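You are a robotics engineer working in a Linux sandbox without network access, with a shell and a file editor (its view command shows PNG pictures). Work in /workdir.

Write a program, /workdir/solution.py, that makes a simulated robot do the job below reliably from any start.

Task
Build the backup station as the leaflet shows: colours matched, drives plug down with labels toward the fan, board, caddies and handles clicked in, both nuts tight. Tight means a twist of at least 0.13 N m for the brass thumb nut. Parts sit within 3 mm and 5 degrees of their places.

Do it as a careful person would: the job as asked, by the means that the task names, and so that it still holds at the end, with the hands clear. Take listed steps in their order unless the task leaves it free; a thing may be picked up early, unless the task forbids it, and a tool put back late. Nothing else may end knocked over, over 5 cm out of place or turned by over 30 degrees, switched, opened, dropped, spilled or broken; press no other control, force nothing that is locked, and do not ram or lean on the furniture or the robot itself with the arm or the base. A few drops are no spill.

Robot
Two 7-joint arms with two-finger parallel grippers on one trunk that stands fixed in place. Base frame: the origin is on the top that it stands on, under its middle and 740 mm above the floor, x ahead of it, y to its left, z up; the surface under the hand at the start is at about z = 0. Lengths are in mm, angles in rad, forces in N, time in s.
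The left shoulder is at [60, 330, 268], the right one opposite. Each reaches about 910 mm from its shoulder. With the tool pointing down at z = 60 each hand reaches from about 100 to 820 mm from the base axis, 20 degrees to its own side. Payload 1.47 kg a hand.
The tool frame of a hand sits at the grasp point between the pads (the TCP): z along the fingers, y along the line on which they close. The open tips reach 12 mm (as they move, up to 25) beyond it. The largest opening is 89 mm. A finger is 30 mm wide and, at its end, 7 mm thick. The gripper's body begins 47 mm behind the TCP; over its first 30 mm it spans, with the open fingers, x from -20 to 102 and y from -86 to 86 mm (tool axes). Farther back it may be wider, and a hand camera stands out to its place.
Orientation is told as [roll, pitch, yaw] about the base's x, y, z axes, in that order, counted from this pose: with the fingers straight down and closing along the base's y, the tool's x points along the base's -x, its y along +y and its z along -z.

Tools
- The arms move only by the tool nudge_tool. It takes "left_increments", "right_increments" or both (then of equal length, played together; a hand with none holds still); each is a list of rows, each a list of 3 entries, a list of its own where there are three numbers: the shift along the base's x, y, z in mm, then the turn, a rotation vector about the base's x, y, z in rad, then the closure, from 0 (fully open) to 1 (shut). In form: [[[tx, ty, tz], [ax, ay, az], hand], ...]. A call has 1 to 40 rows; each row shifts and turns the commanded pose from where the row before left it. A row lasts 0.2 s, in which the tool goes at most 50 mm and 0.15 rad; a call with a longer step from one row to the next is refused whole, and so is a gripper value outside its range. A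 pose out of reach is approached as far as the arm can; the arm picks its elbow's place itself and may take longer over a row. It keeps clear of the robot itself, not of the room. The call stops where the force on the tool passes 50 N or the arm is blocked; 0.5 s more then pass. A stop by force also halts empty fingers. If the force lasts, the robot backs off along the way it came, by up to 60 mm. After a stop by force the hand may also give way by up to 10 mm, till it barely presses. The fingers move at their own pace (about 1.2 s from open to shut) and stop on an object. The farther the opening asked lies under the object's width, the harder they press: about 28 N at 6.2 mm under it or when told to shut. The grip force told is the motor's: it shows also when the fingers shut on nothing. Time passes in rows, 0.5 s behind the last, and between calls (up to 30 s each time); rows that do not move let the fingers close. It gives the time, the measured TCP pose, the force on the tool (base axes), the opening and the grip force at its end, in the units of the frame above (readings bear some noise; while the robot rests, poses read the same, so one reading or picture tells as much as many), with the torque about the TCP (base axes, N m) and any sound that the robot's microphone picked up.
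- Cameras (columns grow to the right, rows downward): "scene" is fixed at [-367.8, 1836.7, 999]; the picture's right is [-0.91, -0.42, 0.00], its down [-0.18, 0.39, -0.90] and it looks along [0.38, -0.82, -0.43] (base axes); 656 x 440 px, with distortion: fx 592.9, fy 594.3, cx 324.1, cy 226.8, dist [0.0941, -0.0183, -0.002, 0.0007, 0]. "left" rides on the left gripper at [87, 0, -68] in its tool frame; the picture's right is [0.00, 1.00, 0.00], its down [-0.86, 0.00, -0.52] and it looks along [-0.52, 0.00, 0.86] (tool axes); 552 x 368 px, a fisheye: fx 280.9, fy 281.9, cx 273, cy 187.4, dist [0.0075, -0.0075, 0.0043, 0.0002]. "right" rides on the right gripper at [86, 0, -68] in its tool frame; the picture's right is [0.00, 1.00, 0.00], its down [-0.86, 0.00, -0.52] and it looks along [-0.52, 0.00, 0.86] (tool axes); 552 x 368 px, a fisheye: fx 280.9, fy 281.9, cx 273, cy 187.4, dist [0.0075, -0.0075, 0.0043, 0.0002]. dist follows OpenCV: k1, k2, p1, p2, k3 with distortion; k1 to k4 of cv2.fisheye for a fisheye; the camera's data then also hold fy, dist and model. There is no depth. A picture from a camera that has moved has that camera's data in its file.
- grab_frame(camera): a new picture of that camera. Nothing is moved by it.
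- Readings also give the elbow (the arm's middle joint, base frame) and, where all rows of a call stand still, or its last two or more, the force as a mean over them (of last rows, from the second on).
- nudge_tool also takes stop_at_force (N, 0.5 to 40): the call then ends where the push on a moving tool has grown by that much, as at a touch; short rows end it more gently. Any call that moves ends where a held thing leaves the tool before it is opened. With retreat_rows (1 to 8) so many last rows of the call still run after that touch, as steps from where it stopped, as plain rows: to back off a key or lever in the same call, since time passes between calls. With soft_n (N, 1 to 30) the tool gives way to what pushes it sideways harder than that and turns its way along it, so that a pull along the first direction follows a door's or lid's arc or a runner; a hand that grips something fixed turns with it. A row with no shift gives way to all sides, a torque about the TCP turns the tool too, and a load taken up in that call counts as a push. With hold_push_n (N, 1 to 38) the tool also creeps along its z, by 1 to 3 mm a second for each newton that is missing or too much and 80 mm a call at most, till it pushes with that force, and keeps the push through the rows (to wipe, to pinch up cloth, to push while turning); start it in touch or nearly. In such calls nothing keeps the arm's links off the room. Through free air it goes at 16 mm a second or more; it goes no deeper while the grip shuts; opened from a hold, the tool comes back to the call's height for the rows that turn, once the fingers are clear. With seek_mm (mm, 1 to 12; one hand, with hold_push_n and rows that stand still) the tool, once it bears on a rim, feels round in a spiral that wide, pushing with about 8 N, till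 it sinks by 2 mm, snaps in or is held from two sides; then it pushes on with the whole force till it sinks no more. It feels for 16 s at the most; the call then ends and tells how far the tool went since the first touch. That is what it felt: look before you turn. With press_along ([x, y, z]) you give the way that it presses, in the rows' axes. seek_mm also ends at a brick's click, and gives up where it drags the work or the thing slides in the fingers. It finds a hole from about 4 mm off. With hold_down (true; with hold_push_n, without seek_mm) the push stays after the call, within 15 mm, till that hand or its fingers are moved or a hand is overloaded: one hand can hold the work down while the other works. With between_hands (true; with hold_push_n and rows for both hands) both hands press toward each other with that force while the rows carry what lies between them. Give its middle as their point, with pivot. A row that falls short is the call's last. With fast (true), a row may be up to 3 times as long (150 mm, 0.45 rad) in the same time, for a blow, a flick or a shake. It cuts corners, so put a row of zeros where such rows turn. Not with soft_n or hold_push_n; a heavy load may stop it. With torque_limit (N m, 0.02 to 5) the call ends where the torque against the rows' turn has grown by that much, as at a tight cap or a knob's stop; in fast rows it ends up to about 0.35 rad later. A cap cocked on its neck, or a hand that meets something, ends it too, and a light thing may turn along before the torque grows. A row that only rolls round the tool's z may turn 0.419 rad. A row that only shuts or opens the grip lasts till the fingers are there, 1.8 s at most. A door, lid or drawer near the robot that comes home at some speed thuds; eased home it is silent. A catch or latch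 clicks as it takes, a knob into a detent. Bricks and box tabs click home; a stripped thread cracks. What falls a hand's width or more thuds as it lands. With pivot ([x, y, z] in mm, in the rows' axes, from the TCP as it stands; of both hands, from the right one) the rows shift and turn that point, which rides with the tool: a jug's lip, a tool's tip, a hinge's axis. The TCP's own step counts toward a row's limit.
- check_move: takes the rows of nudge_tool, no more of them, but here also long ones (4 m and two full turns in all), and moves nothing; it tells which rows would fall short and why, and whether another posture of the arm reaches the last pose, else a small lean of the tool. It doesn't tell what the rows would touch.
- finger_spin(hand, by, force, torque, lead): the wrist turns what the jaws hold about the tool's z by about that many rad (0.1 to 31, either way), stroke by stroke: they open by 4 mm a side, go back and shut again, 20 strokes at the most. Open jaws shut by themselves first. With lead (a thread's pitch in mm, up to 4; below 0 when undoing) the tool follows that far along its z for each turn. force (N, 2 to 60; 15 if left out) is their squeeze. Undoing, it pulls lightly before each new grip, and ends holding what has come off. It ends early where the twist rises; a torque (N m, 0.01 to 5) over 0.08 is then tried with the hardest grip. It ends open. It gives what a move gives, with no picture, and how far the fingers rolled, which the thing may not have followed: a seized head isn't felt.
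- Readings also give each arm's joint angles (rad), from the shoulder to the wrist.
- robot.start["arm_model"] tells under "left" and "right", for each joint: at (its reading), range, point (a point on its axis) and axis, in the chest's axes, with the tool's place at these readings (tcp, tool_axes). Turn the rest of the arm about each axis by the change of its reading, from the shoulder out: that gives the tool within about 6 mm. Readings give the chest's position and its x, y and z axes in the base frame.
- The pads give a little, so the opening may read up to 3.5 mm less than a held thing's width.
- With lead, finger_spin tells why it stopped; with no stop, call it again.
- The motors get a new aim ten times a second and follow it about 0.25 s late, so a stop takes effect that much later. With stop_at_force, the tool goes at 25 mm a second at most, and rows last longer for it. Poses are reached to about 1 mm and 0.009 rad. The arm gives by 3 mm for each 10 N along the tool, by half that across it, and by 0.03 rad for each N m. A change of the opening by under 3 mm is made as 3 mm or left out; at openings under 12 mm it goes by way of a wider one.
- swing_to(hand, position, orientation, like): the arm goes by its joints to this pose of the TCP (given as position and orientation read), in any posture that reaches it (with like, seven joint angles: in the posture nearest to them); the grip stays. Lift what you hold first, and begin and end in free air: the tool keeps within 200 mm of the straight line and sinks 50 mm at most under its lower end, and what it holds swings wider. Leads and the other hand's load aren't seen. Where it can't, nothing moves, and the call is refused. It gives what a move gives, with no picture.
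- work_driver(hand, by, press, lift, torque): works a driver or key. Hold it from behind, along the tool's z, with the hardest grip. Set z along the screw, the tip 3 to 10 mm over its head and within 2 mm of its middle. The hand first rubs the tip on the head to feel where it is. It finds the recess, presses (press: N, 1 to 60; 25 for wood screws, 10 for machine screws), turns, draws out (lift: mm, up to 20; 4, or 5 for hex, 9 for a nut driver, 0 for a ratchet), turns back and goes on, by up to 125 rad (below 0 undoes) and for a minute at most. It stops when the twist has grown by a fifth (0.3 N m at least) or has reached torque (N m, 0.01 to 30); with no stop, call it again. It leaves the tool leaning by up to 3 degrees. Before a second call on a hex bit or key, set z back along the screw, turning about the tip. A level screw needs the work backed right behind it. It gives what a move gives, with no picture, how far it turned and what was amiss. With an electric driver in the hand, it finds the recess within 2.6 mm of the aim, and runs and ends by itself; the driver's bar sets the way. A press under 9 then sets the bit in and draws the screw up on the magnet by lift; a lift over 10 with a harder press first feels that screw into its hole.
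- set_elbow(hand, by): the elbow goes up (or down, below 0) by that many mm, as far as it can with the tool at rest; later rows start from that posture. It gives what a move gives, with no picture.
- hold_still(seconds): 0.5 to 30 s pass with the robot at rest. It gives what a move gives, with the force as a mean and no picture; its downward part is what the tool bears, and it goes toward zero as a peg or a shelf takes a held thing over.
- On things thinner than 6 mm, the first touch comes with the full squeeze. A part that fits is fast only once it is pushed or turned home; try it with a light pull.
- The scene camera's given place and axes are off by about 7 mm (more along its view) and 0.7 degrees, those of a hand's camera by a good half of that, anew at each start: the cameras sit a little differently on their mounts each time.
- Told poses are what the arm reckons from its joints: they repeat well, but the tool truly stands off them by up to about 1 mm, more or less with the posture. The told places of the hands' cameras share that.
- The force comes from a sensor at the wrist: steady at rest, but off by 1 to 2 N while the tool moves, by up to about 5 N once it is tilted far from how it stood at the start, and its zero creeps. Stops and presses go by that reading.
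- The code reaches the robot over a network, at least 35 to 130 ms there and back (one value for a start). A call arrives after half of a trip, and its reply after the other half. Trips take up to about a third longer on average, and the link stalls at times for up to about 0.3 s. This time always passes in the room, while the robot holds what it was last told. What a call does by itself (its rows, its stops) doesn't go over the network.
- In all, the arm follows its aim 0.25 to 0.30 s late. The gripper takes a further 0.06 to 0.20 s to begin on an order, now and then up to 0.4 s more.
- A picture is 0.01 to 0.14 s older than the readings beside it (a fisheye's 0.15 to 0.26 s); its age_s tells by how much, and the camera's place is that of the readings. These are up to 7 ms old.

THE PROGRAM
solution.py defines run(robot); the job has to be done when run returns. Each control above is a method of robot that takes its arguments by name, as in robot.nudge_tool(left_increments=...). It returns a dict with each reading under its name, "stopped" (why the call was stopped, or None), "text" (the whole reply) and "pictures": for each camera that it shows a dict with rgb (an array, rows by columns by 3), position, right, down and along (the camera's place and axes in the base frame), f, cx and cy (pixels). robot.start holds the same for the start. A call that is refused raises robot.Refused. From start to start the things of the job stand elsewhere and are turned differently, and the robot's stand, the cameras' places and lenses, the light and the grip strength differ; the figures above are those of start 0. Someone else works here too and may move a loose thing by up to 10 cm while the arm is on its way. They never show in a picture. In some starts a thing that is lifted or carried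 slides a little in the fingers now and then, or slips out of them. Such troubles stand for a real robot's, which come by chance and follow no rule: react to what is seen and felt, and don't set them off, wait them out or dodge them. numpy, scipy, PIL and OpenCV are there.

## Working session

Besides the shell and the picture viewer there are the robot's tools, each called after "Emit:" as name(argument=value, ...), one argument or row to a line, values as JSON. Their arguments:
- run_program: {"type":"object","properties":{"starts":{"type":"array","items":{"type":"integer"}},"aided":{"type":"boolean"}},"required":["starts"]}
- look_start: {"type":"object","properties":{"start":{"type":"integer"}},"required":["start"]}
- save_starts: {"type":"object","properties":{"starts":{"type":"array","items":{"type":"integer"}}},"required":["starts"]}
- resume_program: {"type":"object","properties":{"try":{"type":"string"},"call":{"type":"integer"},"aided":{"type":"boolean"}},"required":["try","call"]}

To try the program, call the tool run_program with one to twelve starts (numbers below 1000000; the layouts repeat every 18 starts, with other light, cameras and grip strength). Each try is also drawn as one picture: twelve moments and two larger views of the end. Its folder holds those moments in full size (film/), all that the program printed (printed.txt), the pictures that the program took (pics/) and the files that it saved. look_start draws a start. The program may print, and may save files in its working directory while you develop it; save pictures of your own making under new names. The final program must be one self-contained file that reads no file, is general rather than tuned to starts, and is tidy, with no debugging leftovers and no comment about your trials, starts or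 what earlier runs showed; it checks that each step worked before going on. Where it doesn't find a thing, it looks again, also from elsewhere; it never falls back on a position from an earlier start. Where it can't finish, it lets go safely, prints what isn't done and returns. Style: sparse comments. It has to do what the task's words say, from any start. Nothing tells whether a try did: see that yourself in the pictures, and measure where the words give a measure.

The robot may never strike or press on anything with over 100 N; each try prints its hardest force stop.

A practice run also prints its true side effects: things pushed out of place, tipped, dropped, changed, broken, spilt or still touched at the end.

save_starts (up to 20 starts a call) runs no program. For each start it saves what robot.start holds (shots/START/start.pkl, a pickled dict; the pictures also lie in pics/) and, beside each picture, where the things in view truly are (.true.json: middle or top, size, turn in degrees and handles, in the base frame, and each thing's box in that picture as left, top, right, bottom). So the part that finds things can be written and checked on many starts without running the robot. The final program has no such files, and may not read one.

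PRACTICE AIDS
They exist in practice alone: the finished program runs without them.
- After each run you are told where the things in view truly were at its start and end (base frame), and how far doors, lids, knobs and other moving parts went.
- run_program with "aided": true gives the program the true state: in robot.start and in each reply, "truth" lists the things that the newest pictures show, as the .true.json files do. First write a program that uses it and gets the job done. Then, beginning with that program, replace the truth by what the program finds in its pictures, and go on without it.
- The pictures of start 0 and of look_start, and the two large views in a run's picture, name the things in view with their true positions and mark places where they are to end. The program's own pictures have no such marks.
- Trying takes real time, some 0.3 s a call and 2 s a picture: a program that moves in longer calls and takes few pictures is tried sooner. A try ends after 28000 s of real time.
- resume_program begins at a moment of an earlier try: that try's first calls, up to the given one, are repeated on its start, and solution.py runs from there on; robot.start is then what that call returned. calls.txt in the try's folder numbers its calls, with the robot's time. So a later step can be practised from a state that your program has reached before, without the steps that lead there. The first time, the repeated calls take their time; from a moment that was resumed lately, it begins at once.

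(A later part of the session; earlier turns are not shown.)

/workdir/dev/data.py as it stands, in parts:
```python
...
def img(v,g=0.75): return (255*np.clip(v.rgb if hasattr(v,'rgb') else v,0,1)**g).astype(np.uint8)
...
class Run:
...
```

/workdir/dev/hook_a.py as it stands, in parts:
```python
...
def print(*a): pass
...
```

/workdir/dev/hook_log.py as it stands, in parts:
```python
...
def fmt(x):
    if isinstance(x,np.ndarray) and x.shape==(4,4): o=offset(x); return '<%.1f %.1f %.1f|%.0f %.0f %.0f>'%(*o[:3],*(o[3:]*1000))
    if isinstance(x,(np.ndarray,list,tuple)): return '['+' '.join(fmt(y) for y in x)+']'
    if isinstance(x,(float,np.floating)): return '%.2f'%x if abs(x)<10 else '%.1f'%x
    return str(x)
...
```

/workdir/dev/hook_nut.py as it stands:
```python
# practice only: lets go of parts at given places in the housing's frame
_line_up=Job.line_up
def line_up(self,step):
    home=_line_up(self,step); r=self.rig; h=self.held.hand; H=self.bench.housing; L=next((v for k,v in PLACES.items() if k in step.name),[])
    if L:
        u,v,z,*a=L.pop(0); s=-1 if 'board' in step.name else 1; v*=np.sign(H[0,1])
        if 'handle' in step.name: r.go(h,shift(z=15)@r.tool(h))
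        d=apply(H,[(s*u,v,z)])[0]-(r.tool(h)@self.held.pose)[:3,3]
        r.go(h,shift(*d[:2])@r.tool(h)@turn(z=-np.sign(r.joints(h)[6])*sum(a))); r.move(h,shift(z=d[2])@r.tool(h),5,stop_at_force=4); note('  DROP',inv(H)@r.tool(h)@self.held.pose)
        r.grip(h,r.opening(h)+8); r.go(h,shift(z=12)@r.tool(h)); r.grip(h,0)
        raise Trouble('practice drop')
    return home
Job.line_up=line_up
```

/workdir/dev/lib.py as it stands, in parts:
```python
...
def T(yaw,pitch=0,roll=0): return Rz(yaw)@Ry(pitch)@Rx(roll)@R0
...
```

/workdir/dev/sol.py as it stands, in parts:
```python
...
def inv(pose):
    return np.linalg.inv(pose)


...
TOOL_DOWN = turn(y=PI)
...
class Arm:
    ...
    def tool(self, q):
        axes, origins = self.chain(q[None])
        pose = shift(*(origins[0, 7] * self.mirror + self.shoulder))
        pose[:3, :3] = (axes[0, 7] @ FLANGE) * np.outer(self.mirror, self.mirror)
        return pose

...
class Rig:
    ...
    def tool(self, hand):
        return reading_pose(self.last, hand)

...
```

```bash
cd /workdir/dev && awk '$1>=2027 && $1<=2260' ../runs/039_start164/log.txt | grep -v trim | cut -c1-130; ./py -c "
from data import *
R=Run('039_start164'); cv2.imwrite('/tmp/a.png',np.vstack([np.hstack([img(R[k]) for k in ks]) for ks in ((121,123,127),(131,134,135))])[...,::-1])
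for k in (123,127,131,135): print(k,fmt(inv(R[k].extra[0])@R[k].tool@TOOL_DOWN),(inv(R[k].extra[0])@R[k].tool)[:3,[0,2]].T.round(2).tolist())"
```

```text
2027 c1289 p121   sought 0.80 0.19 <-0.8 -9.2 0.2|1 0 -86>
2027 c1289 p121   candidates [[0.59 [444.1 -231.5]] [0.35 [535.4 385.5]] [0.31 [415.7 408.3]] [0.30 [532.8 49.4]] [0.23 [456.4 397
2027 c1289 p121   choice 16.1 [right False 0.00]
2038 c1293 p122   close right - 0.80 0.83 <443.4 -231.5 -0.0|0 -0 0>
2041 c1296 p123   close right - 0.83 0.78 <443.4 -231.7 -0.0|-0 0 0>
2045 c1298 p123   TROUBLE stopped in row 5 (right hand): the force on the tool changed by as much as was asked; the commanded pose
2054 c1304 p125   candidates [[0.59 [444.1 -231.5]] [0.35 [535.4 385.5]] [0.31 [415.7 408.3]] [0.30 [532.8 49.4]] [0.23 [456.4 397
2054 c1304 p125   choice 23.7 [right False 0.00]
2062 c1308 p126   close right - 0.83 0.83 <443.3 -231.4 -0.0|0 -0 0>
2066 c1311 p127   close right - 0.77 0.77 <443.5 -231.6 -0.0|-0 0 -0>
2070 c1313 p127   TROUBLE stopped in row 5 (right hand): the force on the tool changed by as much as was asked; the commanded pose
2078 c1319 p129   candidates [[0.59 [444.1 -231.5]] [0.35 [535.4 385.5]] [0.31 [415.7 408.3]] [0.30 [532.8 49.4]] [0.23 [456.4 397
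2078 c1319 p129   choice 31.6 [right False 0.00]
2087 c1323 p130   close right - 0.78 0.85 <443.5 -231.8 -0.0|0 -0 0>
2091 c1326 p131   close right - 0.82 0.77 <443.6 -231.7 -0.1|-0 0 0>
2095 c1328 p131   TROUBLE stopped in row 5 (right hand): the force on the tool changed by as much as was asked; the commanded pose
2104 c1334 p133   candidates [[0.59 [444.1 -231.5]] [0.35 [535.4 385.5]] [0.31 [415.7 408.3]] [0.30 [532.8 49.4]] [0.23 [456.4 397
2104 c1334 p133   choice 39.7 [right False 0.00]
2112 c1338 p134   close right - 0.84 0.85 <443.6 -231.2 -0.0|0 -0 0>
2116 c1341 p135   close right - 0.81 0.77 <443.4 -231.7 -0.1|-0 0 0>
2123 c1347 p135   taken 2123.4 17.6 <0.2 -0.0 0.6|-0 -1 0>
2134 c1355 p137   choice 1.00 [left True 0.00]
2134 c1355 p137   relocate <300.0 20.0 0.0|0 0 785> 0.48 0.48 1.00
2154 c1363 p137   candidates [[0.57 [444.1 -231.5]] [0.35 [535.4 385.5]] [0.35 [415.6 408.7]] [0.30 [532.8 49.4]] [0.23 [455.6 397
2154 c1363 p137   choice 0.89 [right True 0.00]
2169 c1367 p138   close right - 0.92 0.89 <300.1 20.2 -0.0|-0 0 0>
2169 c1367 p138   choice 0.54 [right True 0.00]
2177 c1371 p139   close right - 0.94 0.89 <300.1 20.2 -0.0|-0 0 0>
2180 c1374 p140   close right - 0.00 0.00 <302.1 18.2 0.0|0 0 0>
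2186 c1378 p141   candidates [[0.87 [352.5 -15.1]]]
2186 c1378 p141   choice 13.3 [right False 0.00]
2192 c1382 p142   close right - 0.84 0.79 <351.5 -15.1 0.0|-0 -0 -0>
2196 c1385 p143   close right - 0.78 0.70 <351.5 -14.9 0.0|-0 -0 -0>
2204 c1392 p143   taken 2203.9 18.1 <1.0 -0.0 0.1|0 -2 0>
2217 c1401 p145   choice 1.00 [left True 0.00]
2217 c1401 p145   relocate <300.0 20.0 0.0|0 0 0> -0.39 -0.39 1.00
2235 c1408 p145   candidates [[0.56 [444.1 -231.5]] [0.35 [535.4 385.5]] [0.35 [407.7 414.1]] [0.30 [532.8 49.4]] [0.23 [471.3 416
2235 c1408 p145   choice 0.68 [right True 0.00]
2247 c1412 p146   close right - 0.95 0.88 <300.2 18.6 -0.0|-0 0 0>
2250 c1415 p147   close right - 0.94 0.79 <300.0 18.7 -0.0|0 0 0>
2258 c1421 p147   taken 2257.5 17.6 <0.0 0.0 0.3|0 -2 0>Traceback (most recent call last):
  File "<string>", line 4, in <module>
    for k in (123,127,131,135): print(k,fmt(inv(R[k].extra[0])@R[k].tool@TOOL_DOWN),(inv(R[k].extra[0])@R[k].tool)[:3,[0,2]].T.round(2).tolist())
                                        ^^^
NameError: name 'fmt' is not defined. Did you mean: 'fit'?
```

View /tmp/a.png

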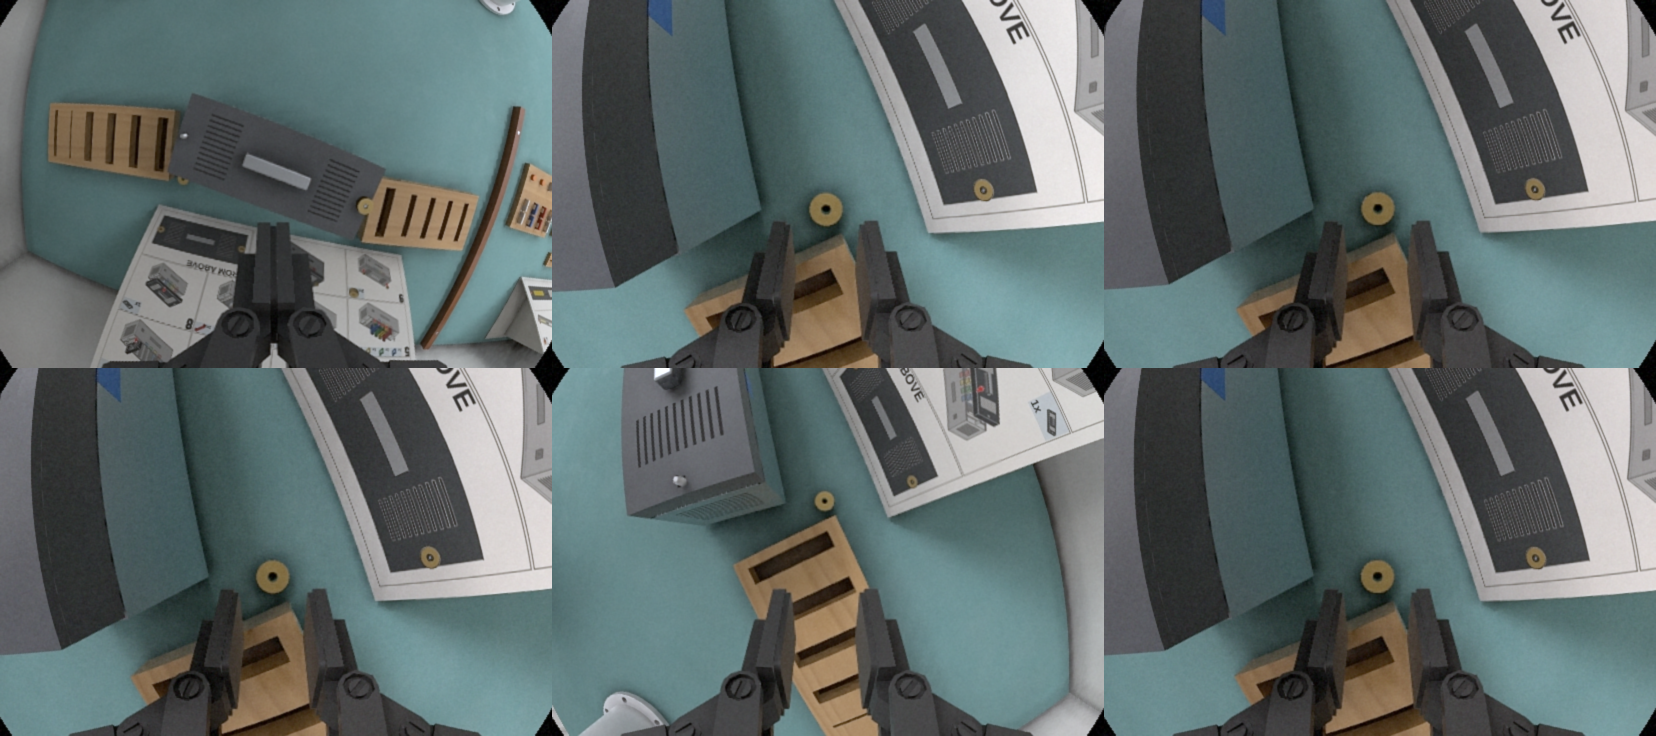

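```bash
cd /workdir/dev && ./mk final; ./py lint.py; diff ../solution.py final_030.py; grep -n "note(\|#D\|open(" ../solution.py; cp ../solution.py final_040.py; cp -r src /tmp/src_040
```

```text
undefined {'np', 'cv2', 'copy', 'itertools', 'Rotation', 'contextlib'}
unused globals []
unused attrs set()
["# joints passed, centre in that joint's frame, radius", "# hue, saturation and value ranges once a picture is balanced on the table's colour", "# how far a hand stays from its own arm's base: as a rule, and where it cannot otherwise reach a part", '# The pads centre and square the part; only its place between them stays as it was.', '# The hand changes its lean so much that a nut taken on its side drops flat.', '# A foot that is far off has swung there about the pads.']
2065
1332,1344d1331
<     def seek_on_lid(self):
<         """The pose of a loose nut that lies on the closed housing, if there is one."""
<         top, plan, views = self.housing @ shift(z=CLOSED.boxes[0, 2, 1]), Plan((0, 0), (END, SIDE), 1.5), []
<         for u in (-70, 70):
<             views += self.peer([top @ shift(u, 0, 90) @ turn(z=yaw) @ TOOL_DOWN for yaw in span(PI, PI / 2)])
<         hits, seen = tint_share(views, "brass", apply(top, plan.at(5)))
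<         for spot, contrast in peaks(plan, hits / np.maximum(seen, 1), np.ones_like(hits), NUT.patch[:2], 4) if views else []:
<             if contrast > 0.25 and norm(abs(spot[:2, 3]) - (STUD, 0)) > 9:
<                 pose, share = settle(views, NUT, top @ spot)
<                 if share > 0.4:
<                     return pose
<         return None
< 
1371c1358
<         steps = lattice(span(110, 4), span(110, 4), [0], [0], [0], span(0.31, 0.05))
---
>         steps = lattice(span(110, 4), span(110, 4), [0], [0], [0], span(0.21, 0.05))
1433d1419
< PUSH_AT = 90
1469,1471d1454
<         if kind.shape is HANDLE_SHAPE:
<             self.other_grasps += [Grasp(yaw, 2, 2 * kind.high[1], lean=lean, direct=False, cost=6)
<                                   for yaw, lean in lattice(EDGES, LEANS)]
1494d1476
<         frame = frame @ shift(z=pose[2, 3] - NUT_RESTS[1][2, 3])
1559d1540
<         self.pushed = 0
1663,1669d1643
<         pose = bench.seek_on_lid() if bench.shape is CLOSED else None
<         if pose is not None:
<             return self.hover(step, pose)
<         for pose in bench.candidates(kind, bench.views)[:1]:
<             if bench.filled and kind.high[2] < 30 and not self.choose(step, pose):
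<                 self.make_room(step, pose)
<                 raise Trouble("it lay too close to the housing")
1672,1715c1646
<     def would_free(self, step, pose, end, way):
<         """Whether one end of the housing has room to swing so far, and a little less would bring a part within reach."""
<         rig, bench, housing = self.rig, self.bench, self.bench.housing
<         full, less = (housing @ shift(-end * END) @ turn(z=end * by / (END + PUSH_AT)) @ shift(end * END)
<                       for by in (way, way - 9 * np.sign(way)))
<         before, after = (rig.gaps(apply(place, CLOSED.points), 0, ("table", "things", *HOUSING_PARTS)).min()
<                          for place in (housing, full))
<         bench.place_housing(less)
<         freed = after > min(before - 3, 2) and self.choose(step, pose)
<         bench.place_housing(housing)
<         return bool(freed)
< 
<     def plan_push(self, end, way):
<         """The cost, hand and path for a push with shut fingertips, so low on the wall that the housing does not tip."""
<         side, options = -np.sign(way), [(np.inf, None, None)]
<         wall = self.bench.housing @ shift(end * PUSH_AT, side * SIDE) @ turn(z=side * PI / 2)
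<         for yaw, lean, flip in lattice(span(0.95, 0.3), (0.35, 0.45, 0.55, 0.65, 0.75), EDGES):
<             corner = wall @ shift(8 + 7 * abs(np.sin(yaw)), 0, 23 + 28 * lean) @ turn(z=yaw) @ turn(y=lean)
<             tool = corner @ shift(15, 0, tip_reach(0)) @ turn(z=flip) @ TOOL_DOWN
<             path = [above(tool, 0), tool, shift(*-(abs(way) + 12) * wall[:3, 0]) @ tool]
<             if self.rig.leeway(tool, 0) > 7:
<                 options += [(self.rig.plan(hand, path, 0, HOUSING_PARTS)[0] + abs(yaw) + lean, hand, path) for hand in HANDS]
<         return min(options, key=lambda option: option[0])
< 
<     def make_room(self, step, pose):
<         """Pushes one end of the housing a little way from a small part that lies too close to it to be taken."""
<         rig = self.rig
<         for way, end in lattice((-22, 22, -34, 34, -48, 48), (-1, 1)):
<             if self.pushed + abs(way) < 72 and self.would_free(step, pose, end, way):
<                 cost, hand, path = self.plan_push(end, way)
<                 if cost < np.inf:
<                     break
<         else:
<             raise Trouble("it lies where the hands cannot get at it")
<         rig.grip(hand, 0)
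<         rig.reach(hand, path, skip=HOUSING_PARTS)
<         rig.go(hand, path[1], 5, stop_at_force=6)
<         self.pushed, self.bench.astray = self.pushed + abs(way), True
<         rig.move(hand, path[2], 2, stop_at_force=30)
<         for place in path[1::-1]:
<             rig.go(hand, place, 10)
< 
<     def hover(self, step, pose):
<         """Brings a hand over a part that has fallen."""
---
>     def approach_fallen(self, step):
1716a1648
>         pose = self.bench.seek_fallen(step.kind, self.fell_at)
1741c1673
<         (hand, grasp), pose = self.hover(step, self.bench.seek_fallen(kind, self.fell_at)) if fallen else self.approach(step)
---
>         (hand, grasp), pose = self.approach_fallen(step) if fallen else self.approach(step)
1964c1896
<             if (abs((inv(self.bench.housing) @ pose)[:3, 3]) < (END + 5, 20, np.inf if held.kind is NUT else RIM + 40)).all():
---
>             if (abs((inv(self.bench.housing) @ pose)[:3, 3]) < (END + 5, 20, RIM + (60 if held.kind is NUT else 40))).all():
```

Emit:
run_program(
  starts=[224,226,227,228,230,233,232,235,237,238,241,243],
)

```text
start 224: the program ran to its end; ended at 1670 s after 884 calls; force stops 0; side effects: none; picture: runs/040_start224/film.png
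truly, at the start (base frame, mm): backup station housing middle [451.0, -8.0, 68.0], turned -91.0 degrees; backup drive middle [482.0, 325.0, 56.0], turned -96.0 degrees; backup drive middle [478.0, 287.0, 56.0], turned 84.0 degrees; backup drive middle [475.0, 249.0, 56.0], turned 84.0 degrees; backup drive middle [471.0, 211.0, 56.0], turned -96.0 degrees; case fan middle [466.0, 167.0, 46.0], turned -96.0 degrees; dust filter middle [475.0, -433.0, 55.0], turned -84.0 degrees; station lid middle [324.0, -21.0, 21.0], turned -99.0 degrees; red caddy middle [457.0, -265.0, 52.0], turned -84.0 degrees; red caddy handle middle [187.0, 100.0, 8.0], turned -26.0 degrees; yellow caddy middle [467.0, -354.0, 52.0], turned -84.0 degrees; yellow caddy handle middle [332.0, 192.0, 8.0], turned 4.0 degrees; green caddy middle [452.0, -220.0, 52.0], turned -84.0 degrees; green caddy handle middle [563.0, 160.0, 8.0], turned -18.0 degrees; blue caddy middle [462.0, -310.0, 52.0], turned -84.0 degrees; blue caddy handle middle [291.0, 351.0, 8.0], turned 123.0 degrees
truly, at the end (base frame, mm): backup station housing middle [450.0, -8.0, 68.0], turned -91.0 degrees; station lid middle [450.0, -8.0, 121.0], turned -91.0 degrees; brass thumb nut middle [448.0, -112.0, 131.0], turned 115.0 degrees; brass thumb nut middle [452.0, 96.0, 131.0], turned -34.0 degrees; caddy rack middle [464.0, -328.0, 13.0], turned -84.0 degrees; white contact bridge middle [467.0, 512.0, 20.0], turned -94.0 degrees; contact block middle [443.0, 574.0, 8.0], turned -94.0 degrees; drive rack middle [474.0, 245.0, 13.0], turned -96.0 degrees
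board: done
dust filter: done
fan: done
blue caddy: done
green caddy: done
yellow caddy: done
red caddy: done
drive in the blue caddy: done
drive in the green caddy: done
drive in the yellow caddy: done
drive in the red caddy: done
blue handle: done
green handle: done
yellow handle: done
red handle: done
lid: done
nut at the board end: done
nut at the fan end: done

start 226: the program ran to its end; ended at 1691 s after 893 calls; force stops 0; side effects: none; picture: runs/040_start226/film.png
truly, at the start (base frame, mm): backup station housing middle [446.0, -23.0, 68.0], turned -96.0 degrees; backup drive middle [511.0, 345.0, 56.0], turned -96.0 degrees; backup drive middle [507.0, 307.0, 56.0], turned 84.0 degrees; backup drive middle [503.0, 270.0, 56.0], turned 84.0 degrees; backup drive middle [499.0, 232.0, 56.0], turned -96.0 degrees; case fan middle [494.0, 188.0, 46.0], turned -96.0 degrees; dust filter middle [408.0, -402.0, 55.0], turned -96.0 degrees; station lid middle [286.0, -54.0, 21.0], turned 75.0 degrees; red caddy middle [425.0, -233.0, 52.0], turned -96.0 degrees; red caddy handle middle [263.0, 218.0, 8.0], turned -48.0 degrees; yellow caddy middle [416.0, -323.0, 52.0], turned -96.0 degrees; yellow caddy handle middle [241.0, 341.0, 8.0], turned 177.0 degrees; green caddy middle [429.0, -189.0, 52.0], turned -96.0 degrees; green caddy handle middle [282.0, 123.0, 8.0], turned 154.0 degrees; blue caddy middle [420.0, -278.0, 52.0], turned -96.0 degrees; blue caddy handle middle [363.0, 248.0, 8.0], turned -138.0 degrees
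truly, at the end (base frame, mm): backup station housing middle [446.0, -23.0, 68.0], turned -97.0 degrees; station lid middle [446.0, -24.0, 121.0], turned 82.0 degrees; brass thumb nut middle [433.0, -126.0, 131.0], turned 134.0 degrees; brass thumb nut middle [459.0, 80.0, 131.0], turned 151.0 degrees; locking pin middle [394.0, 501.0, 14.0], turned -96.0 degrees; caddy rack middle [419.0, -296.0, 13.0], turned -96.0 degrees; white contact bridge middle [467.0, 493.0, 20.0], turned -96.0 degrees; blue contact bridge middle [471.0, 533.0, 20.0], turned -96.0 degrees; contact block middle [446.0, 556.0, 8.0], turned -96.0 degrees; red contact bridge middle [476.0, 573.0, 20.0], turned -96.0 degrees; drive rack middle [502.0, 266.0, 13.0], turned -96.0 degrees
board: done
dust filter: done
fan: done
blue caddy: done
green caddy: done
yellow caddy: done
red caddy: done
drive in the blue caddy: done
drive in the green caddy: done
drive in the yellow caddy: done
drive in the red caddy: done
blue handle: done
green handle: done
yellow handle: done
red handle: done
lid: done
nut at the board end: done
nut at the fan end: done

start 227: the program ran to its end; ended at 1652 s after 905 calls; force stops 0; side effects: none; picture: runs/040_start227/film.png
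truly, at the start (base frame, mm): backup station housing middle [433.0, -309.0, 68.0], turned -86.0 degrees; backup drive middle [442.0, 70.0, 56.0], turned -85.0 degrees; backup drive middle [446.0, 32.0, 56.0], turned 95.0 degrees; backup drive middle [449.0, -6.0, 56.0], turned 95.0 degrees; backup drive middle [453.0, -43.0, 56.0], turned -85.0 degrees; case fan middle [457.0, -87.0, 46.0], turned -85.0 degrees; dust filter middle [483.0, -695.0, 55.0], turned -88.0 degrees; station lid middle [269.0, -451.0, 21.0], turned 105.0 degrees; red caddy middle [477.0, -526.0, 52.0], turned -88.0 degrees; red caddy handle middle [190.0, -42.0, 8.0], turned -10.0 degrees; yellow caddy middle [480.0, -616.0, 52.0], turned -88.0 degrees; yellow caddy handle middle [128.0, -60.0, 8.0], turned 151.0 degrees; green caddy middle [476.0, -481.0, 52.0], turned -88.0 degrees; green caddy handle middle [286.0, -247.0, 8.0], turned -96.0 degrees; blue caddy middle [479.0, -571.0, 52.0], turned -88.0 degrees; blue caddy handle middle [333.0, 10.0, 8.0], turned 167.0 degrees
truly, at the end (base frame, mm): backup station housing middle [432.0, -309.0, 68.0], turned -87.0 degrees; backup drive middle [433.0, -313.0, 64.0], turned -87.0 degrees; backup drive middle [428.0, -257.0, 64.0], turned -86.0 degrees; backup drive middle [434.0, -341.0, 64.0], turned -87.0 degrees; backup drive middle [431.0, -285.0, 64.0], turned -87.0 degrees; case fan middle [435.0, -370.0, 64.0], turned 94.0 degrees; dust filter middle [437.0, -393.0, 59.0], turned 93.0 degrees; station lid middle [432.0, -308.0, 121.0], turned 93.0 degrees; red caddy middle [429.0, -257.0, 56.0], turned 93.0 degrees; red caddy handle middle [429.0, -257.0, 112.0], turned -86.0 degrees; yellow caddy middle [430.0, -285.0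, 56.0], turned -87.0 degrees; yellow caddy handle middle [430.0, -285.0, 112.0], turned 94.0 degrees; green caddy middle [432.0, -313.0, 56.0], turned -87.0 degrees; green caddy handle middle [432.0, -313.0, 112.0], turned 93.0 degrees; blue caddy middle [434.0, -341.0, 56.0], turned 93.0 degrees; blue caddy handle middle [434.0, -341.0, 112.0], turned -87.0 degrees
board: done
dust filter: done
fan: done
blue caddy: done
green caddy: done
yellow caddy: done
red caddy: done
drive in the blue caddy: done
drive in the green caddy: done
drive in the yellow caddy: done
drive in the red caddy: done
blue handle: done
green handle: done
yellow handle: done
red handle: done
lid: done
nut at the board end: done
nut at the fan end: done

start 228: the program ran to its end; ended at 1991 s after 1027 calls; force stops 0; side effects: none; picture: runs/040_start228/film.png
truly, at the start (base frame, mm): backup station housing middle [429.0, 10.0, 68.0], turned -75.0 degrees; backup drive middle [357.0, 370.0, 56.0], turned -90.0 degrees; backup drive middle [357.0, 332.0, 56.0], turned 90.0 degrees; backup drive middle [357.0, 294.0, 56.0], turned 90.0 degrees; backup drive middle [357.0, 256.0, 56.0], turned -90.0 degrees; case fan middle [358.0, 212.0, 46.0], turned -90.0 degrees; dust filter middle [533.0, -350.0, 55.0], turned -84.0 degrees; station lid middle [299.0, 26.0, 21.0], turned -85.0 degrees; red caddy middle [515.0, -182.0, 52.0], turned -84.0 degrees; red caddy handle middle [126.0, 136.0, 8.0], turned -86.0 degrees; yellow caddy middle [524.0, -272.0, 52.0], turned -84.0 degrees; yellow caddy handle middle [217.0, 209.0, 8.0], turned 42.0 degrees; green caddy middle [510.0, -138.0, 52.0], turned -84.0 degrees; green caddy handle middle [194.0, 4.0, 8.0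], turned 171.0 degrees; blue caddy middle [519.0, -227.0, 52.0], turned -84.0 degrees; blue caddy handle middle [114.0, 190.0, 8.0], turned 109.0 degrees
truly, at the end (base frame, mm): backup station housing middle [428.0, 10.0, 68.0], turned -75.0 degrees; station lid middle [428.0, 11.0, 121.0], turned -75.0 degrees; brass thumb nut middle [402.0, 111.0, 131.0], turned 133.0 degrees; brass thumb nut middle [455.0, -90.0, 131.0], turned 154.0 degrees; locking pin middle [233.0, 520.0, 14.0], turned -79.0 degrees; drive rack middle [357.0, 290.0, 13.0], turned -90.0 degrees; contact block middle [266.0, 587.0, 8.0], turned -79.0 degrees; white thermal switch middle [218.0, 598.0, 20.0], turned -79.0 degrees; white contact bridge middle [282.0, 651.0, 20.0], turned -79.0 degrees; caddy rack middle [521.0, -245.0, 13.0], turned -84.0 degrees
board: done
dust filter: done
fan: done
blue caddy: done
green caddy: done
yellow caddy: done
red caddy: done
drive in the blue caddy: done
drive in the green caddy: done
drive in the yellow caddy: done
drive in the red caddy: done
blue handle: done
green handle: done
yellow handle: stopped in row 8 (right hand): the held thing left the tool; the commanded pose is now the measured one; trying again
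yellow handle: done
red handle: the left arm has no free way; trying again
red handle: the left arm has no free way; trying again
red handle: done
lid: done
nut at the board end: done
nut at the fan end: done

start 230: the program ran to its end; ended at 1796 s after 941 calls; force stops 0; side effects: none; picture: runs/040_start230/film.png
truly, at the start (base frame, mm): backup station housing middle [430.0, -62.0, 68.0], turned -108.0 degrees; backup drive middle [460.0, 307.0, 56.0], turned -102.0 degrees; backup drive middle [452.0, 270.0, 56.0], turned 78.0 degrees; backup drive middle [445.0, 233.0, 56.0], turned 78.0 degrees; backup drive middle [437.0, 196.0, 56.0], turned -102.0 degrees; case fan middle [428.0, 153.0, 46.0], turned -102.0 degrees; dust filter middle [362.0, -418.0, 55.0], turned -98.0 degrees; station lid middle [280.0, 2.0, 21.0], turned -98.0 degrees; red caddy middle [385.0, -251.0, 52.0], turned -98.0 degrees; red caddy handle middle [299.0, 267.0, 8.0], turned -121.0 degrees; yellow caddy middle [373.0, -340.0, 52.0], turned -98.0 degrees; yellow caddy handle middle [322.0, 335.0, 8.0], turned -112.0 degrees; green caddy middle [392.0, -206.0, 52.0], turned -98.0 degrees; green caddy handle middle [300.0, 179.0, 8.0], turned -5.0 degrees; blue caddy middle [379.0, -295.0, 52.0], turned -98.0 degrees; blue caddy handle middle [131.0, -59.0, 8.0], turned -132.0 degrees
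truly, at the end (base frame, mm): backup station housing middle [430.0, -62.0, 68.0], turned -108.0 degrees; station lid middle [430.0, -63.0, 121.0], turned -109.0 degrees; brass thumb nut middle [463.0, 37.0, 131.0], turned -68.0 degrees; brass thumb nut middle [397.0, -161.0, 131.0], turned 27.0 degrees; locking pin middle [369.0, 496.0, 14.0], turned -98.0 degrees; caddy rack middle [377.0, -313.0, 13.0], turned -98.0 degrees; locking pin middle [374.0, 536.0, 14.0], turned -98.0 degrees; white contact bridge middle [441.0, 486.0, 20.0], turned -98.0 degrees; white thermal switch middle [380.0, 575.0, 20.0], turned -98.0 degrees; blue contact bridge middle [447.0, 525.0, 20.0], turned -98.0 degrees; contact block middle [422.0, 549.0, 8.0], turned -98.0 degrees; yellow fuse middle [385.0, 615.0, 20.0], turned -98.0 degrees; red contact bridge middle [452.0, 565.0, 20.0], turned -98.0 degrees; white contact bridge middle [458.0, 605.0, 20.0], turned -98.0 degrees; drive rack middle [444.0, 229.0, 13.0], turned -102.0 degrees
board: done
dust filter: done
fan: done
blue caddy: done
green caddy: done
yellow caddy: done
red caddy: done
drive in the blue caddy: done
drive in the green caddy: done
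drive in the yellow caddy: done
drive in the red caddy: done
blue handle: done
green handle: done
yellow handle: stopped (left hand): the held thing left the tool; the commanded pose is now the measured one; trying again
yellow handle: done
red handle: done
lid: done
nut at the board end: done
nut at the fan end: done

start 233: the program ran to its end; ended at 1795 s after 981 calls; force stops 0; side effects: none; picture: runs/040_start233/film.png
truly, at the start (base frame, mm): backup station housing middle [483.0, -367.0, 68.0], turned 91.0 degrees; backup drive middle [492.0, -33.0, 56.0], turned -91.0 degrees; backup drive middle [492.0, -71.0, 56.0], turned 89.0 degrees; backup drive middle [491.0, -109.0, 56.0], turned 89.0 degrees; backup drive middle [491.0, -147.0, 56.0], turned -91.0 degrees; case fan middle [490.0, -191.0, 46.0], turned -91.0 degrees; dust filter middle [527.0, -744.0, 55.0], turned -85.0 degrees; station lid middle [342.0, -430.0, 21.0], turned -81.0 degrees; red caddy middle [513.0, -575.0, 52.0], turned -85.0 degrees; red caddy handle middle [330.0, -179.0, 8.0], turned 36.0 degrees; yellow caddy middle [521.0, -665.0, 52.0], turned -85.0 degrees; yellow caddy handle middle [240.0, -58.0, 8.0], turned -30.0 degrees; green caddy middle [510.0, -530.0, 52.0], turned -85.0 degrees; green caddy handle middle [371.0, -73.0, 8.0], turned 104.0 degrees; blue caddy middle [517.0, -620.0, 52.0], turned -85.0 degrees; blue caddy handle middle [217.0, -261.0, 8.0], turned -148.0 degrees
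truly, at the end (base frame, mm): backup station housing middle [480.0, -367.0, 68.0], turned 91.0 degrees; station lid middle [480.0, -367.0, 121.0], turned -89.0 degrees; red caddy handle middle [481.0, -419.0, 112.0], turned 90.0 degrees; brass thumb nut middle [481.0, -471.0, 131.0], turned -73.0 degrees; brass thumb nut middle [479.0, -263.0, 131.0], turned 6.0 degrees; battery lid middle [270.0, 457.0, 7.0], turned -86.0 degrees; yellow fuse middle [338.0, 239.0, 20.0], turned -88.0 degrees; white contact bridge middle [411.0, 242.0, 20.0], turned -88.0 degrees; white thermal switch middle [339.0, 199.0, 20.0], turned -88.0 degrees; red contact bridge middle [412.0, 202.0, 20.0], turned -88.0 degrees; locking pin middle [341.0, 159.0, 14.0], turned -88.0 degrees; contact block middle [385.0, 181.0, 8.0], turned -88.0 degrees
board: done
dust filter: done
fan: done
blue caddy: done
green caddy: done
yellow caddy: done
red caddy: stopped in row 3 (right hand): the force on the tool changed by as much as was asked; the commanded pose now lies on the row's line, as far along as the tool got; trying again
red caddy: done
drive in the blue caddy: done
drive in the green caddy: done
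drive in the yellow caddy: done
drive in the red caddy: done
blue handle: done
green handle: done
yellow handle: stopped (left hand): the held thing left the tool; the commanded pose is now the measured one; trying again
yellow handle: done
red handle: stopped in row 5 (right hand): the held thing left the tool; the commanded pose is now the measured one; trying again
red handle: done
lid: stopped in row 4 (right hand): the held thing left the tool; the commanded pose is now the measured one; trying again
lid: done
nut at the board end: done
nut at the fan end: done

start 232: the program ran to its end; ended at 1703 s after 932 calls; force stops 0; side effects: none; picture: runs/040_start232/film.png
truly, at the start (base frame, mm): backup station housing middle [403.0, -47.0, 68.0], turned -94.0 degrees; backup drive middle [442.0, 277.0, 56.0], turned -102.0 degrees; backup drive middle [433.0, 240.0, 56.0], turned 78.0 degrees; backup drive middle [425.0, 202.0, 56.0], turned 78.0 degrees; backup drive middle [417.0, 165.0, 56.0], turned -102.0 degrees; case fan middle [408.0, 122.0, 46.0], turned -102.0 degrees; dust filter middle [328.0, -474.0, 55.0], turned -101.0 degrees; station lid middle [190.0, -70.0, 21.0], turned -142.0 degrees; red caddy middle [361.0, -308.0, 52.0], turned -101.0 degrees; red caddy handle middle [275.0, 185.0, 8.0], turned 101.0 degrees; yellow caddy middle [343.0, -396.0, 52.0], turned -101.0 degrees; yellow caddy handle middle [573.0, 256.0, 8.0], turned -140.0 degrees; green caddy middle [369.0, -264.0, 52.0], turned -101.0 degrees; green caddy handle middle [310.0, 327.0, 8.0], turned -119.0 degrees; blue caddy middle [352.0, -352.0, 52.0], turned -101.0 degrees; blue caddy handle middle [239.0, 98.0, 8.0], turned -100.0 degrees
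truly, at the end (base frame, mm): backup station housing middle [403.0, -48.0, 68.0], turned -95.0 degrees; station lid middle [403.0, -48.0, 121.0], turned -95.0 degrees; brass thumb nut middle [395.0, -152.0, 131.0], turned -56.0 degrees; brass thumb nut middle [412.0, 56.0, 131.0], turned 62.0 degrees; locking pin middle [342.0, 466.0, 14.0], turned -97.0 degrees; locking pin middle [347.0, 505.0, 14.0], turned -97.0 degrees; caddy rack middle [349.0, -370.0, 13.0], turned -101.0 degrees; white contact bridge middle [414.0, 457.0, 20.0], turned -97.0 degrees; white thermal switch middle [351.0, 545.0, 20.0], turned -97.0 degrees; blue contact bridge middle [419.0, 497.0, 20.0], turned -97.0 degrees; contact block middle [394.0, 520.0, 8.0], turned -97.0 degrees; yellow fuse middle [356.0, 585.0, 20.0], turned -97.0 degrees; red contact bridge middle [424.0, 537.0, 20.0], turned -97.0 degrees; white contact bridge middle [429.0, 576.0, 20.0], turned -97.0 degrees; drive rack middle [425.0, 199.0, 13.0], turned -102.0 degrees
board: done
dust filter: done
fan: done
blue caddy: done
green caddy: done
yellow caddy: done
red caddy: done
drive in the blue caddy: done
drive in the green caddy: done
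drive in the yellow caddy: done
drive in the red caddy: done
blue handle: done
green handle: done
yellow handle: done
red handle: done
lid: done
nut at the board end: done
nut at the fan end: done

start 235: the program ran to its end; ended at 1989 s after 1032 calls; force stops 0; side effects: none; picture: runs/040_start235/film.png
truly, at the start (base frame, mm): backup station housing middle [476.0, 3.0, 68.0], turned -91.0 degrees; backup drive middle [491.0, 325.0, 56.0], turned -94.0 degrees; backup drive middle [489.0, 287.0, 56.0], turned 86.0 degrees; backup drive middle [486.0, 249.0, 56.0], turned 86.0 degrees; backup drive middle [483.0, 211.0, 56.0], turned -94.0 degrees; case fan middle [480.0, 167.0, 46.0], turned -94.0 degrees; dust filter middle [388.0, -412.0, 55.0], turned -93.0 degrees; station lid middle [297.0, 10.0, 21.0], turned -92.0 degrees; red caddy middle [396.0, -243.0, 52.0], turned -93.0 degrees; red caddy handle middle [369.0, 267.0, 10.0], turned -76.0 degrees; yellow caddy middle [392.0, -333.0, 52.0], turned -93.0 degrees; yellow caddy handle middle [258.0, 356.0, 8.0], turned -89.0 degrees; green caddy middle [398.0, -199.0, 52.0], turned -93.0 degrees; green caddy handle middle [337.0, 171.0, 10.0], turned -124.0 degrees; blue caddy middle [394.0, -288.0, 52.0], turned -93.0 degrees; blue caddy handle middle [204.0, 239.0, 8.0], turned 160.0 degrees
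truly, at the end (base frame, mm): backup station housing middle [476.0, 3.0, 68.0], turned -91.0 degrees; station lid middle [475.0, 2.0, 121.0], turned -91.0 degrees; brass thumb nut middle [474.0, -101.0, 131.0], turned 155.0 degrees; brass thumb nut middle [477.0, 107.0, 131.0], turned 73.0 degrees; locking pin middle [351.0, 511.0, 14.0], turned -93.0 degrees; caddy rack middle [393.0, -307.0, 13.0], turned -93.0 degrees; locking pin middle [353.0, 551.0, 14.0], turned -93.0 degrees; white contact bridge middle [424.0, 507.0, 20.0], turned -93.0 degrees; white thermal switch middle [355.0, 591.0, 20.0], turned -93.0 degrees; blue contact bridge middle [426.0, 547.0, 20.0], turned -93.0 degrees; contact block middle [399.0, 568.0, 8.0], turned -93.0 degrees; red contact bridge middle [428.0, 587.0, 20.0], turned -93.0 degrees; yellow fuse middle [357.0, 631.0, 20.0], turned -93.0 degrees; white contact bridge middle [430.0, 627.0, 20.0], turned -93.0 degrees; drive rack middle [486.0, 245.0, 13.0], turned -94.0 degrees
board: done
dust filter: done
fan: done
blue caddy: done
green caddy: done
yellow caddy: done
red caddy: done
drive in the blue caddy: done
drive in the green caddy: done
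drive in the yellow caddy: done
drive in the red caddy: done
blue handle: stopped (right hand): the held thing left the tool; the commanded pose is now the measured one; trying again
blue handle: done
green handle: done
yellow handle: done
red handle: done
lid: done
nut at the board end: done
nut at the fan end: done

start 237: the program ran to its end; ended at 1849 s after 1000 calls; force stops 0; side effects: none; picture: runs/040_start237/film.png
truly, at the start (base frame, mm): backup station housing middle [426.0, 80.0, 68.0], turned -73.0 degrees; backup drive middle [418.0, 429.0, 56.0], turned -88.0 degrees; backup drive middle [419.0, 391.0, 56.0], turned 92.0 degrees; backup drive middle [420.0, 353.0, 56.0], turned 92.0 degrees; backup drive middle [421.0, 315.0, 56.0], turned -88.0 degrees; case fan middle [423.0, 271.0, 46.0], turned -88.0 degrees; dust filter middle [501.0, -325.0, 55.0], turned -68.0 degrees; station lid middle [210.0, -4.0, 21.0], turned -134.0 degrees; red caddy middle [438.0, -168.0, 52.0], turned -68.0 degrees; red caddy handle middle [525.0, 229.0, 8.0], turned -171.0 degrees; yellow caddy middle [472.0, -252.0, 52.0], turned -68.0 degrees; yellow caddy handle middle [148.0, 218.0, 8.0], turned 127.0 degrees; green caddy middle [421.0, -127.0, 52.0], turned -68.0 degrees; green caddy handle middle [465.0, 567.0, 8.0], turned 60.0 degrees; blue caddy middle [455.0, -210.0, 52.0], turned -68.0 degrees; blue caddy handle middle [272.0, 212.0, 8.0], turned -70.0 degrees
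truly, at the end (base frame, mm): backup station housing middle [426.0, 80.0, 68.0], turned -73.0 degrees; station lid middle [426.0, 81.0, 121.0], turned -74.0 degrees; brass thumb nut middle [455.0, -20.0, 131.0], turned -34.0 degrees; brass thumb nut middle [396.0, 180.0, 131.0], turned 108.0 degrees; locking pin middle [289.0, 588.0, 14.0], turned -83.0 degrees; drive rack middle [420.0, 349.0, 13.0], turned -88.0 degrees; white contact bridge middle [362.0, 596.0, 20.0], turned -83.0 degrees; caddy rack middle [462.0, -227.0, 13.0], turned -68.0 degrees; locking pin middle [285.0, 627.0, 14.0], turned -83.0 degrees; blue contact bridge middle [357.0, 636.0, 20.0], turned -83.0 degrees; white thermal switch middle [280.0, 667.0, 20.0], turned -83.0 degrees; contact block middle [327.0, 653.0, 8.0], turned -83.0 degrees; red contact bridge middle [352.0, 676.0, 20.0], turned -83.0 degrees; yellow fuse middle [275.0, 707.0, 20.0], turned -83.0 degrees; white contact bridge middle [348.0, 716.0, 20.0], turned -83.0 degrees
board: done
dust filter: done
fan: done
blue caddy: done
green caddy: done
yellow caddy: done
red caddy: done
drive in the blue caddy: done
drive in the green caddy: done
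drive in the yellow caddy: done
drive in the red caddy: done
blue handle: done
green handle: done
yellow handle: done
red handle: done
lid: done
nut at the board end: done
nut at the fan end: done

start 238: the program ran to its end; ended at 1713 s after 890 calls; force stops 0; side effects: none; picture: runs/040_start238/film.png
truly, at the start (base frame, mm): backup station housing middle [481.0, -20.0, 68.0], turned -103.0 degrees; backup drive middle [481.0, 312.0, 56.0], turned -94.0 degrees; backup drive middle [478.0, 274.0, 56.0], turned 86.0 degrees; backup drive middle [475.0, 236.0, 56.0], turned 86.0 degrees; backup drive middle [473.0, 198.0, 56.0], turned -94.0 degrees; case fan middle [470.0, 154.0, 46.0], turned -94.0 degrees; dust filter middle [331.0, -425.0, 55.0], turned -103.0 degrees; station lid middle [290.0, 35.0, 21.0], turned 87.0 degrees; red caddy middle [368.0, -260.0, 52.0], turned -103.0 degrees; red caddy handle middle [195.0, 230.0, 8.0], turned -172.0 degrees; yellow caddy middle [348.0, -348.0, 52.0], turned -103.0 degrees; yellow caddy handle middle [244.0, 350.0, 8.0], turned -173.0 degrees; green caddy middle [378.0, -216.0, 52.0], turned -103.0 degrees; green caddy handle middle [359.0, 219.0, 10.0], turned -95.0 degrees; blue caddy middle [358.0, -304.0, 52.0], turned -103.0 degrees; blue caddy handle middle [360.0, 276.0, 10.0], turned -79.0 degrees
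truly, at the end (base frame, mm): backup station housing middle [481.0, -21.0, 68.0], turned -104.0 degrees; station lid middle [481.0, -21.0, 121.0], turned 76.0 degrees; brass thumb nut middle [506.0, 81.0, 131.0], turned -60.0 degrees; brass thumb nut middle [457.0, -122.0, 131.0], turned 31.0 degrees; caddy rack middle [354.0, -322.0, 13.0], turned -103.0 degrees; locking pin middle [367.0, 502.0, 14.0], turned -92.0 degrees; white contact bridge middle [440.0, 499.0, 20.0], turned -92.0 degrees; blue contact bridge middle [441.0, 539.0, 20.0], turned -92.0 degrees; contact block middle [414.0, 560.0, 8.0], turned -92.0 degrees; drive rack middle [475.0, 232.0, 13.0], turned -94.0 degrees
board: done
dust filter: done
fan: done
blue caddy: done
green caddy: done
yellow caddy: done
red caddy: done
drive in the blue caddy: done
drive in the green caddy: done
drive in the yellow caddy: done
drive in the red caddy: done
blue handle: done
green handle: done
yellow handle: done
red handle: done
lid: done
nut at the board end: done
nut at the fan end: done

start 241: the program ran to its end; ended at 1880 s after 983 calls; force stops 0; side effects: none; picture: runs/040_start241/film.png
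truly, at the start (base frame, mm): backup station housing middle [390.0, -96.0, 68.0], turned -92.0 degrees; backup drive middle [474.0, 274.0, 56.0], turned -104.0 degrees; backup drive middle [465.0, 237.0, 56.0], turned 76.0 degrees; backup drive middle [455.0, 201.0, 56.0], turned 76.0 degrees; backup drive middle [446.0, 164.0, 56.0], turned -104.0 degrees; case fan middle [435.0, 121.0, 46.0], turned -104.0 degrees; dust filter middle [323.0, -455.0, 55.0], turned -100.0 degrees; station lid middle [204.0, 99.0, 21.0], turned 165.0 degrees; red caddy middle [351.0, -289.0, 52.0], turned -100.0 degrees; red caddy handle middle [262.0, -121.0, 8.0], turned -153.0 degrees; yellow caddy middle [336.0, -377.0, 52.0], turned -100.0 degrees; yellow caddy handle middle [278.0, 189.0, 10.0], turned -132.0 degrees; green caddy middle [359.0, -244.0, 52.0], turned -100.0 degrees; green caddy handle middle [235.0, 330.0, 8.0], turned 93.0 degrees; blue caddy middle [344.0, -333.0, 52.0], turned -100.0 degrees; blue caddy handle middle [311.0, 241.0, 10.0], turned -105.0 degrees
truly, at the end (base frame, mm): backup station housing middle [390.0, -96.0, 68.0], turned -92.0 degrees; station lid middle [390.0, -95.0, 121.0], turned 88.0 degrees; brass thumb nut middle [394.0, 8.0, 131.0], turned 94.0 degrees; brass thumb nut middle [387.0, -200.0, 131.0], turned -64.0 degrees; locking pin middle [358.0, 458.0, 14.0], turned -100.0 degrees; locking pin middle [365.0, 497.0, 14.0], turned -100.0 degrees; caddy rack middle [341.0, -351.0, 13.0], turned -100.0 degrees; white thermal switch middle [371.0, 537.0, 20.0], turned -100.0 degrees; white contact bridge middle [430.0, 446.0, 20.0], turned -100.0 degrees; blue contact bridge middle [436.0, 485.0, 20.0], turned -100.0 degrees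; contact block middle [412.0, 509.0, 8.0], turned -100.0 degrees; yellow fuse middle [378.0, 576.0, 20.0], turned -100.0 degrees; red contact bridge middle [443.0, 524.0, 20.0], turned -100.0 degrees; white contact bridge middle [450.0, 564.0, 20.0], turned -100.0 degrees; drive rack middle [454.0, 197.0, 13.0], turned -104.0 degrees
board: done
dust filter: done
fan: done
blue caddy: done
green caddy: done
yellow caddy: done
red caddy: done
drive in the blue caddy: done
drive in the green caddy: done
drive in the yellow caddy: done
drive in the red caddy: done
blue handle: done
green handle: done
yellow handle: done
red handle: done
lid: done
nut at the board end: done
nut at the fan end: done

start 243: the program ran to its end; ended at 1787 s after 982 calls; force stops 0; side effects: none; picture: runs/040_start243/film.png
truly, at the start (base frame, mm): backup station housing middle [473.0, -23.0, 68.0], turned 99.0 degrees; backup drive middle [522.0, 310.0, 56.0], turned -88.0 degrees; backup drive middle [523.0, 272.0, 56.0], turned 92.0 degrees; backup drive middle [525.0, 234.0, 56.0], turned 92.0 degrees; backup drive middle [526.0, 196.0, 56.0], turned -88.0 degrees; case fan middle [528.0, 153.0, 46.0], turned -88.0 degrees; dust filter middle [439.0, -401.0, 55.0], turned -72.0 degrees; station lid middle [214.0, -42.0, 21.0], turned -104.0 degrees; red caddy middle [388.0, -240.0, 52.0], turned -72.0 degrees; red caddy handle middle [261.0, 226.0, 8.0], turned 65.0 degrees; yellow caddy middle [415.0, -326.0, 52.0], turned -72.0 degrees; yellow caddy handle middle [325.0, 150.0, 8.0], turned 106.0 degrees; green caddy middle [374.0, -197.0, 52.0], turned -72.0 degrees; green caddy handle middle [174.0, 315.0, 8.0], turned 139.0 degrees; blue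 caddy middle [402.0, -283.0, 52.0], turned -72.0 degrees; blue caddy handle middle [367.0, 252.0, 8.0], turned 104.0 degrees
truly, at the end (base frame, mm): backup station housing middle [472.0, -24.0, 68.0], turned 99.0 degrees; station lid middle [472.0, -23.0, 121.0], turned -81.0 degrees; brass thumb nut middle [456.0, 79.0, 131.0], turned -131.0 degrees; brass thumb nut middle [489.0, -126.0, 131.0], turned 23.0 degrees; locking pin middle [419.0, 495.0, 14.0], turned -96.0 degrees; caddy rack middle [407.0, -300.0, 13.0], turned -72.0 degrees; locking pin middle [424.0, 535.0, 14.0], turned -96.0 degrees; white thermal switch middle [428.0, 575.0, 20.0], turned -96.0 degrees; white contact bridge middle [492.0, 488.0, 20.0], turned -96.0 degrees; blue contact bridge middle [496.0, 527.0, 20.0], turned -96.0 degrees; contact block middle [471.0, 550.0, 8.0], turned -96.0 degrees; red contact bridge middle [501.0, 567.0, 20.0], turned -96.0 degrees; white contact bridge middle [505.0, 607.0, 20.0], turned -96.0 degrees
board: done
dust filter: done
fan: done
blue caddy: done
green caddy: done
yellow caddy: done
red caddy: done
drive in the blue caddy: done
drive in the green caddy: done
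drive in the yellow caddy: done
drive in the red caddy: done
blue handle: done
green handle: done
yellow handle: done
red handle: done
lid: done
nut at the board end: done
nut at the fan end: done
```

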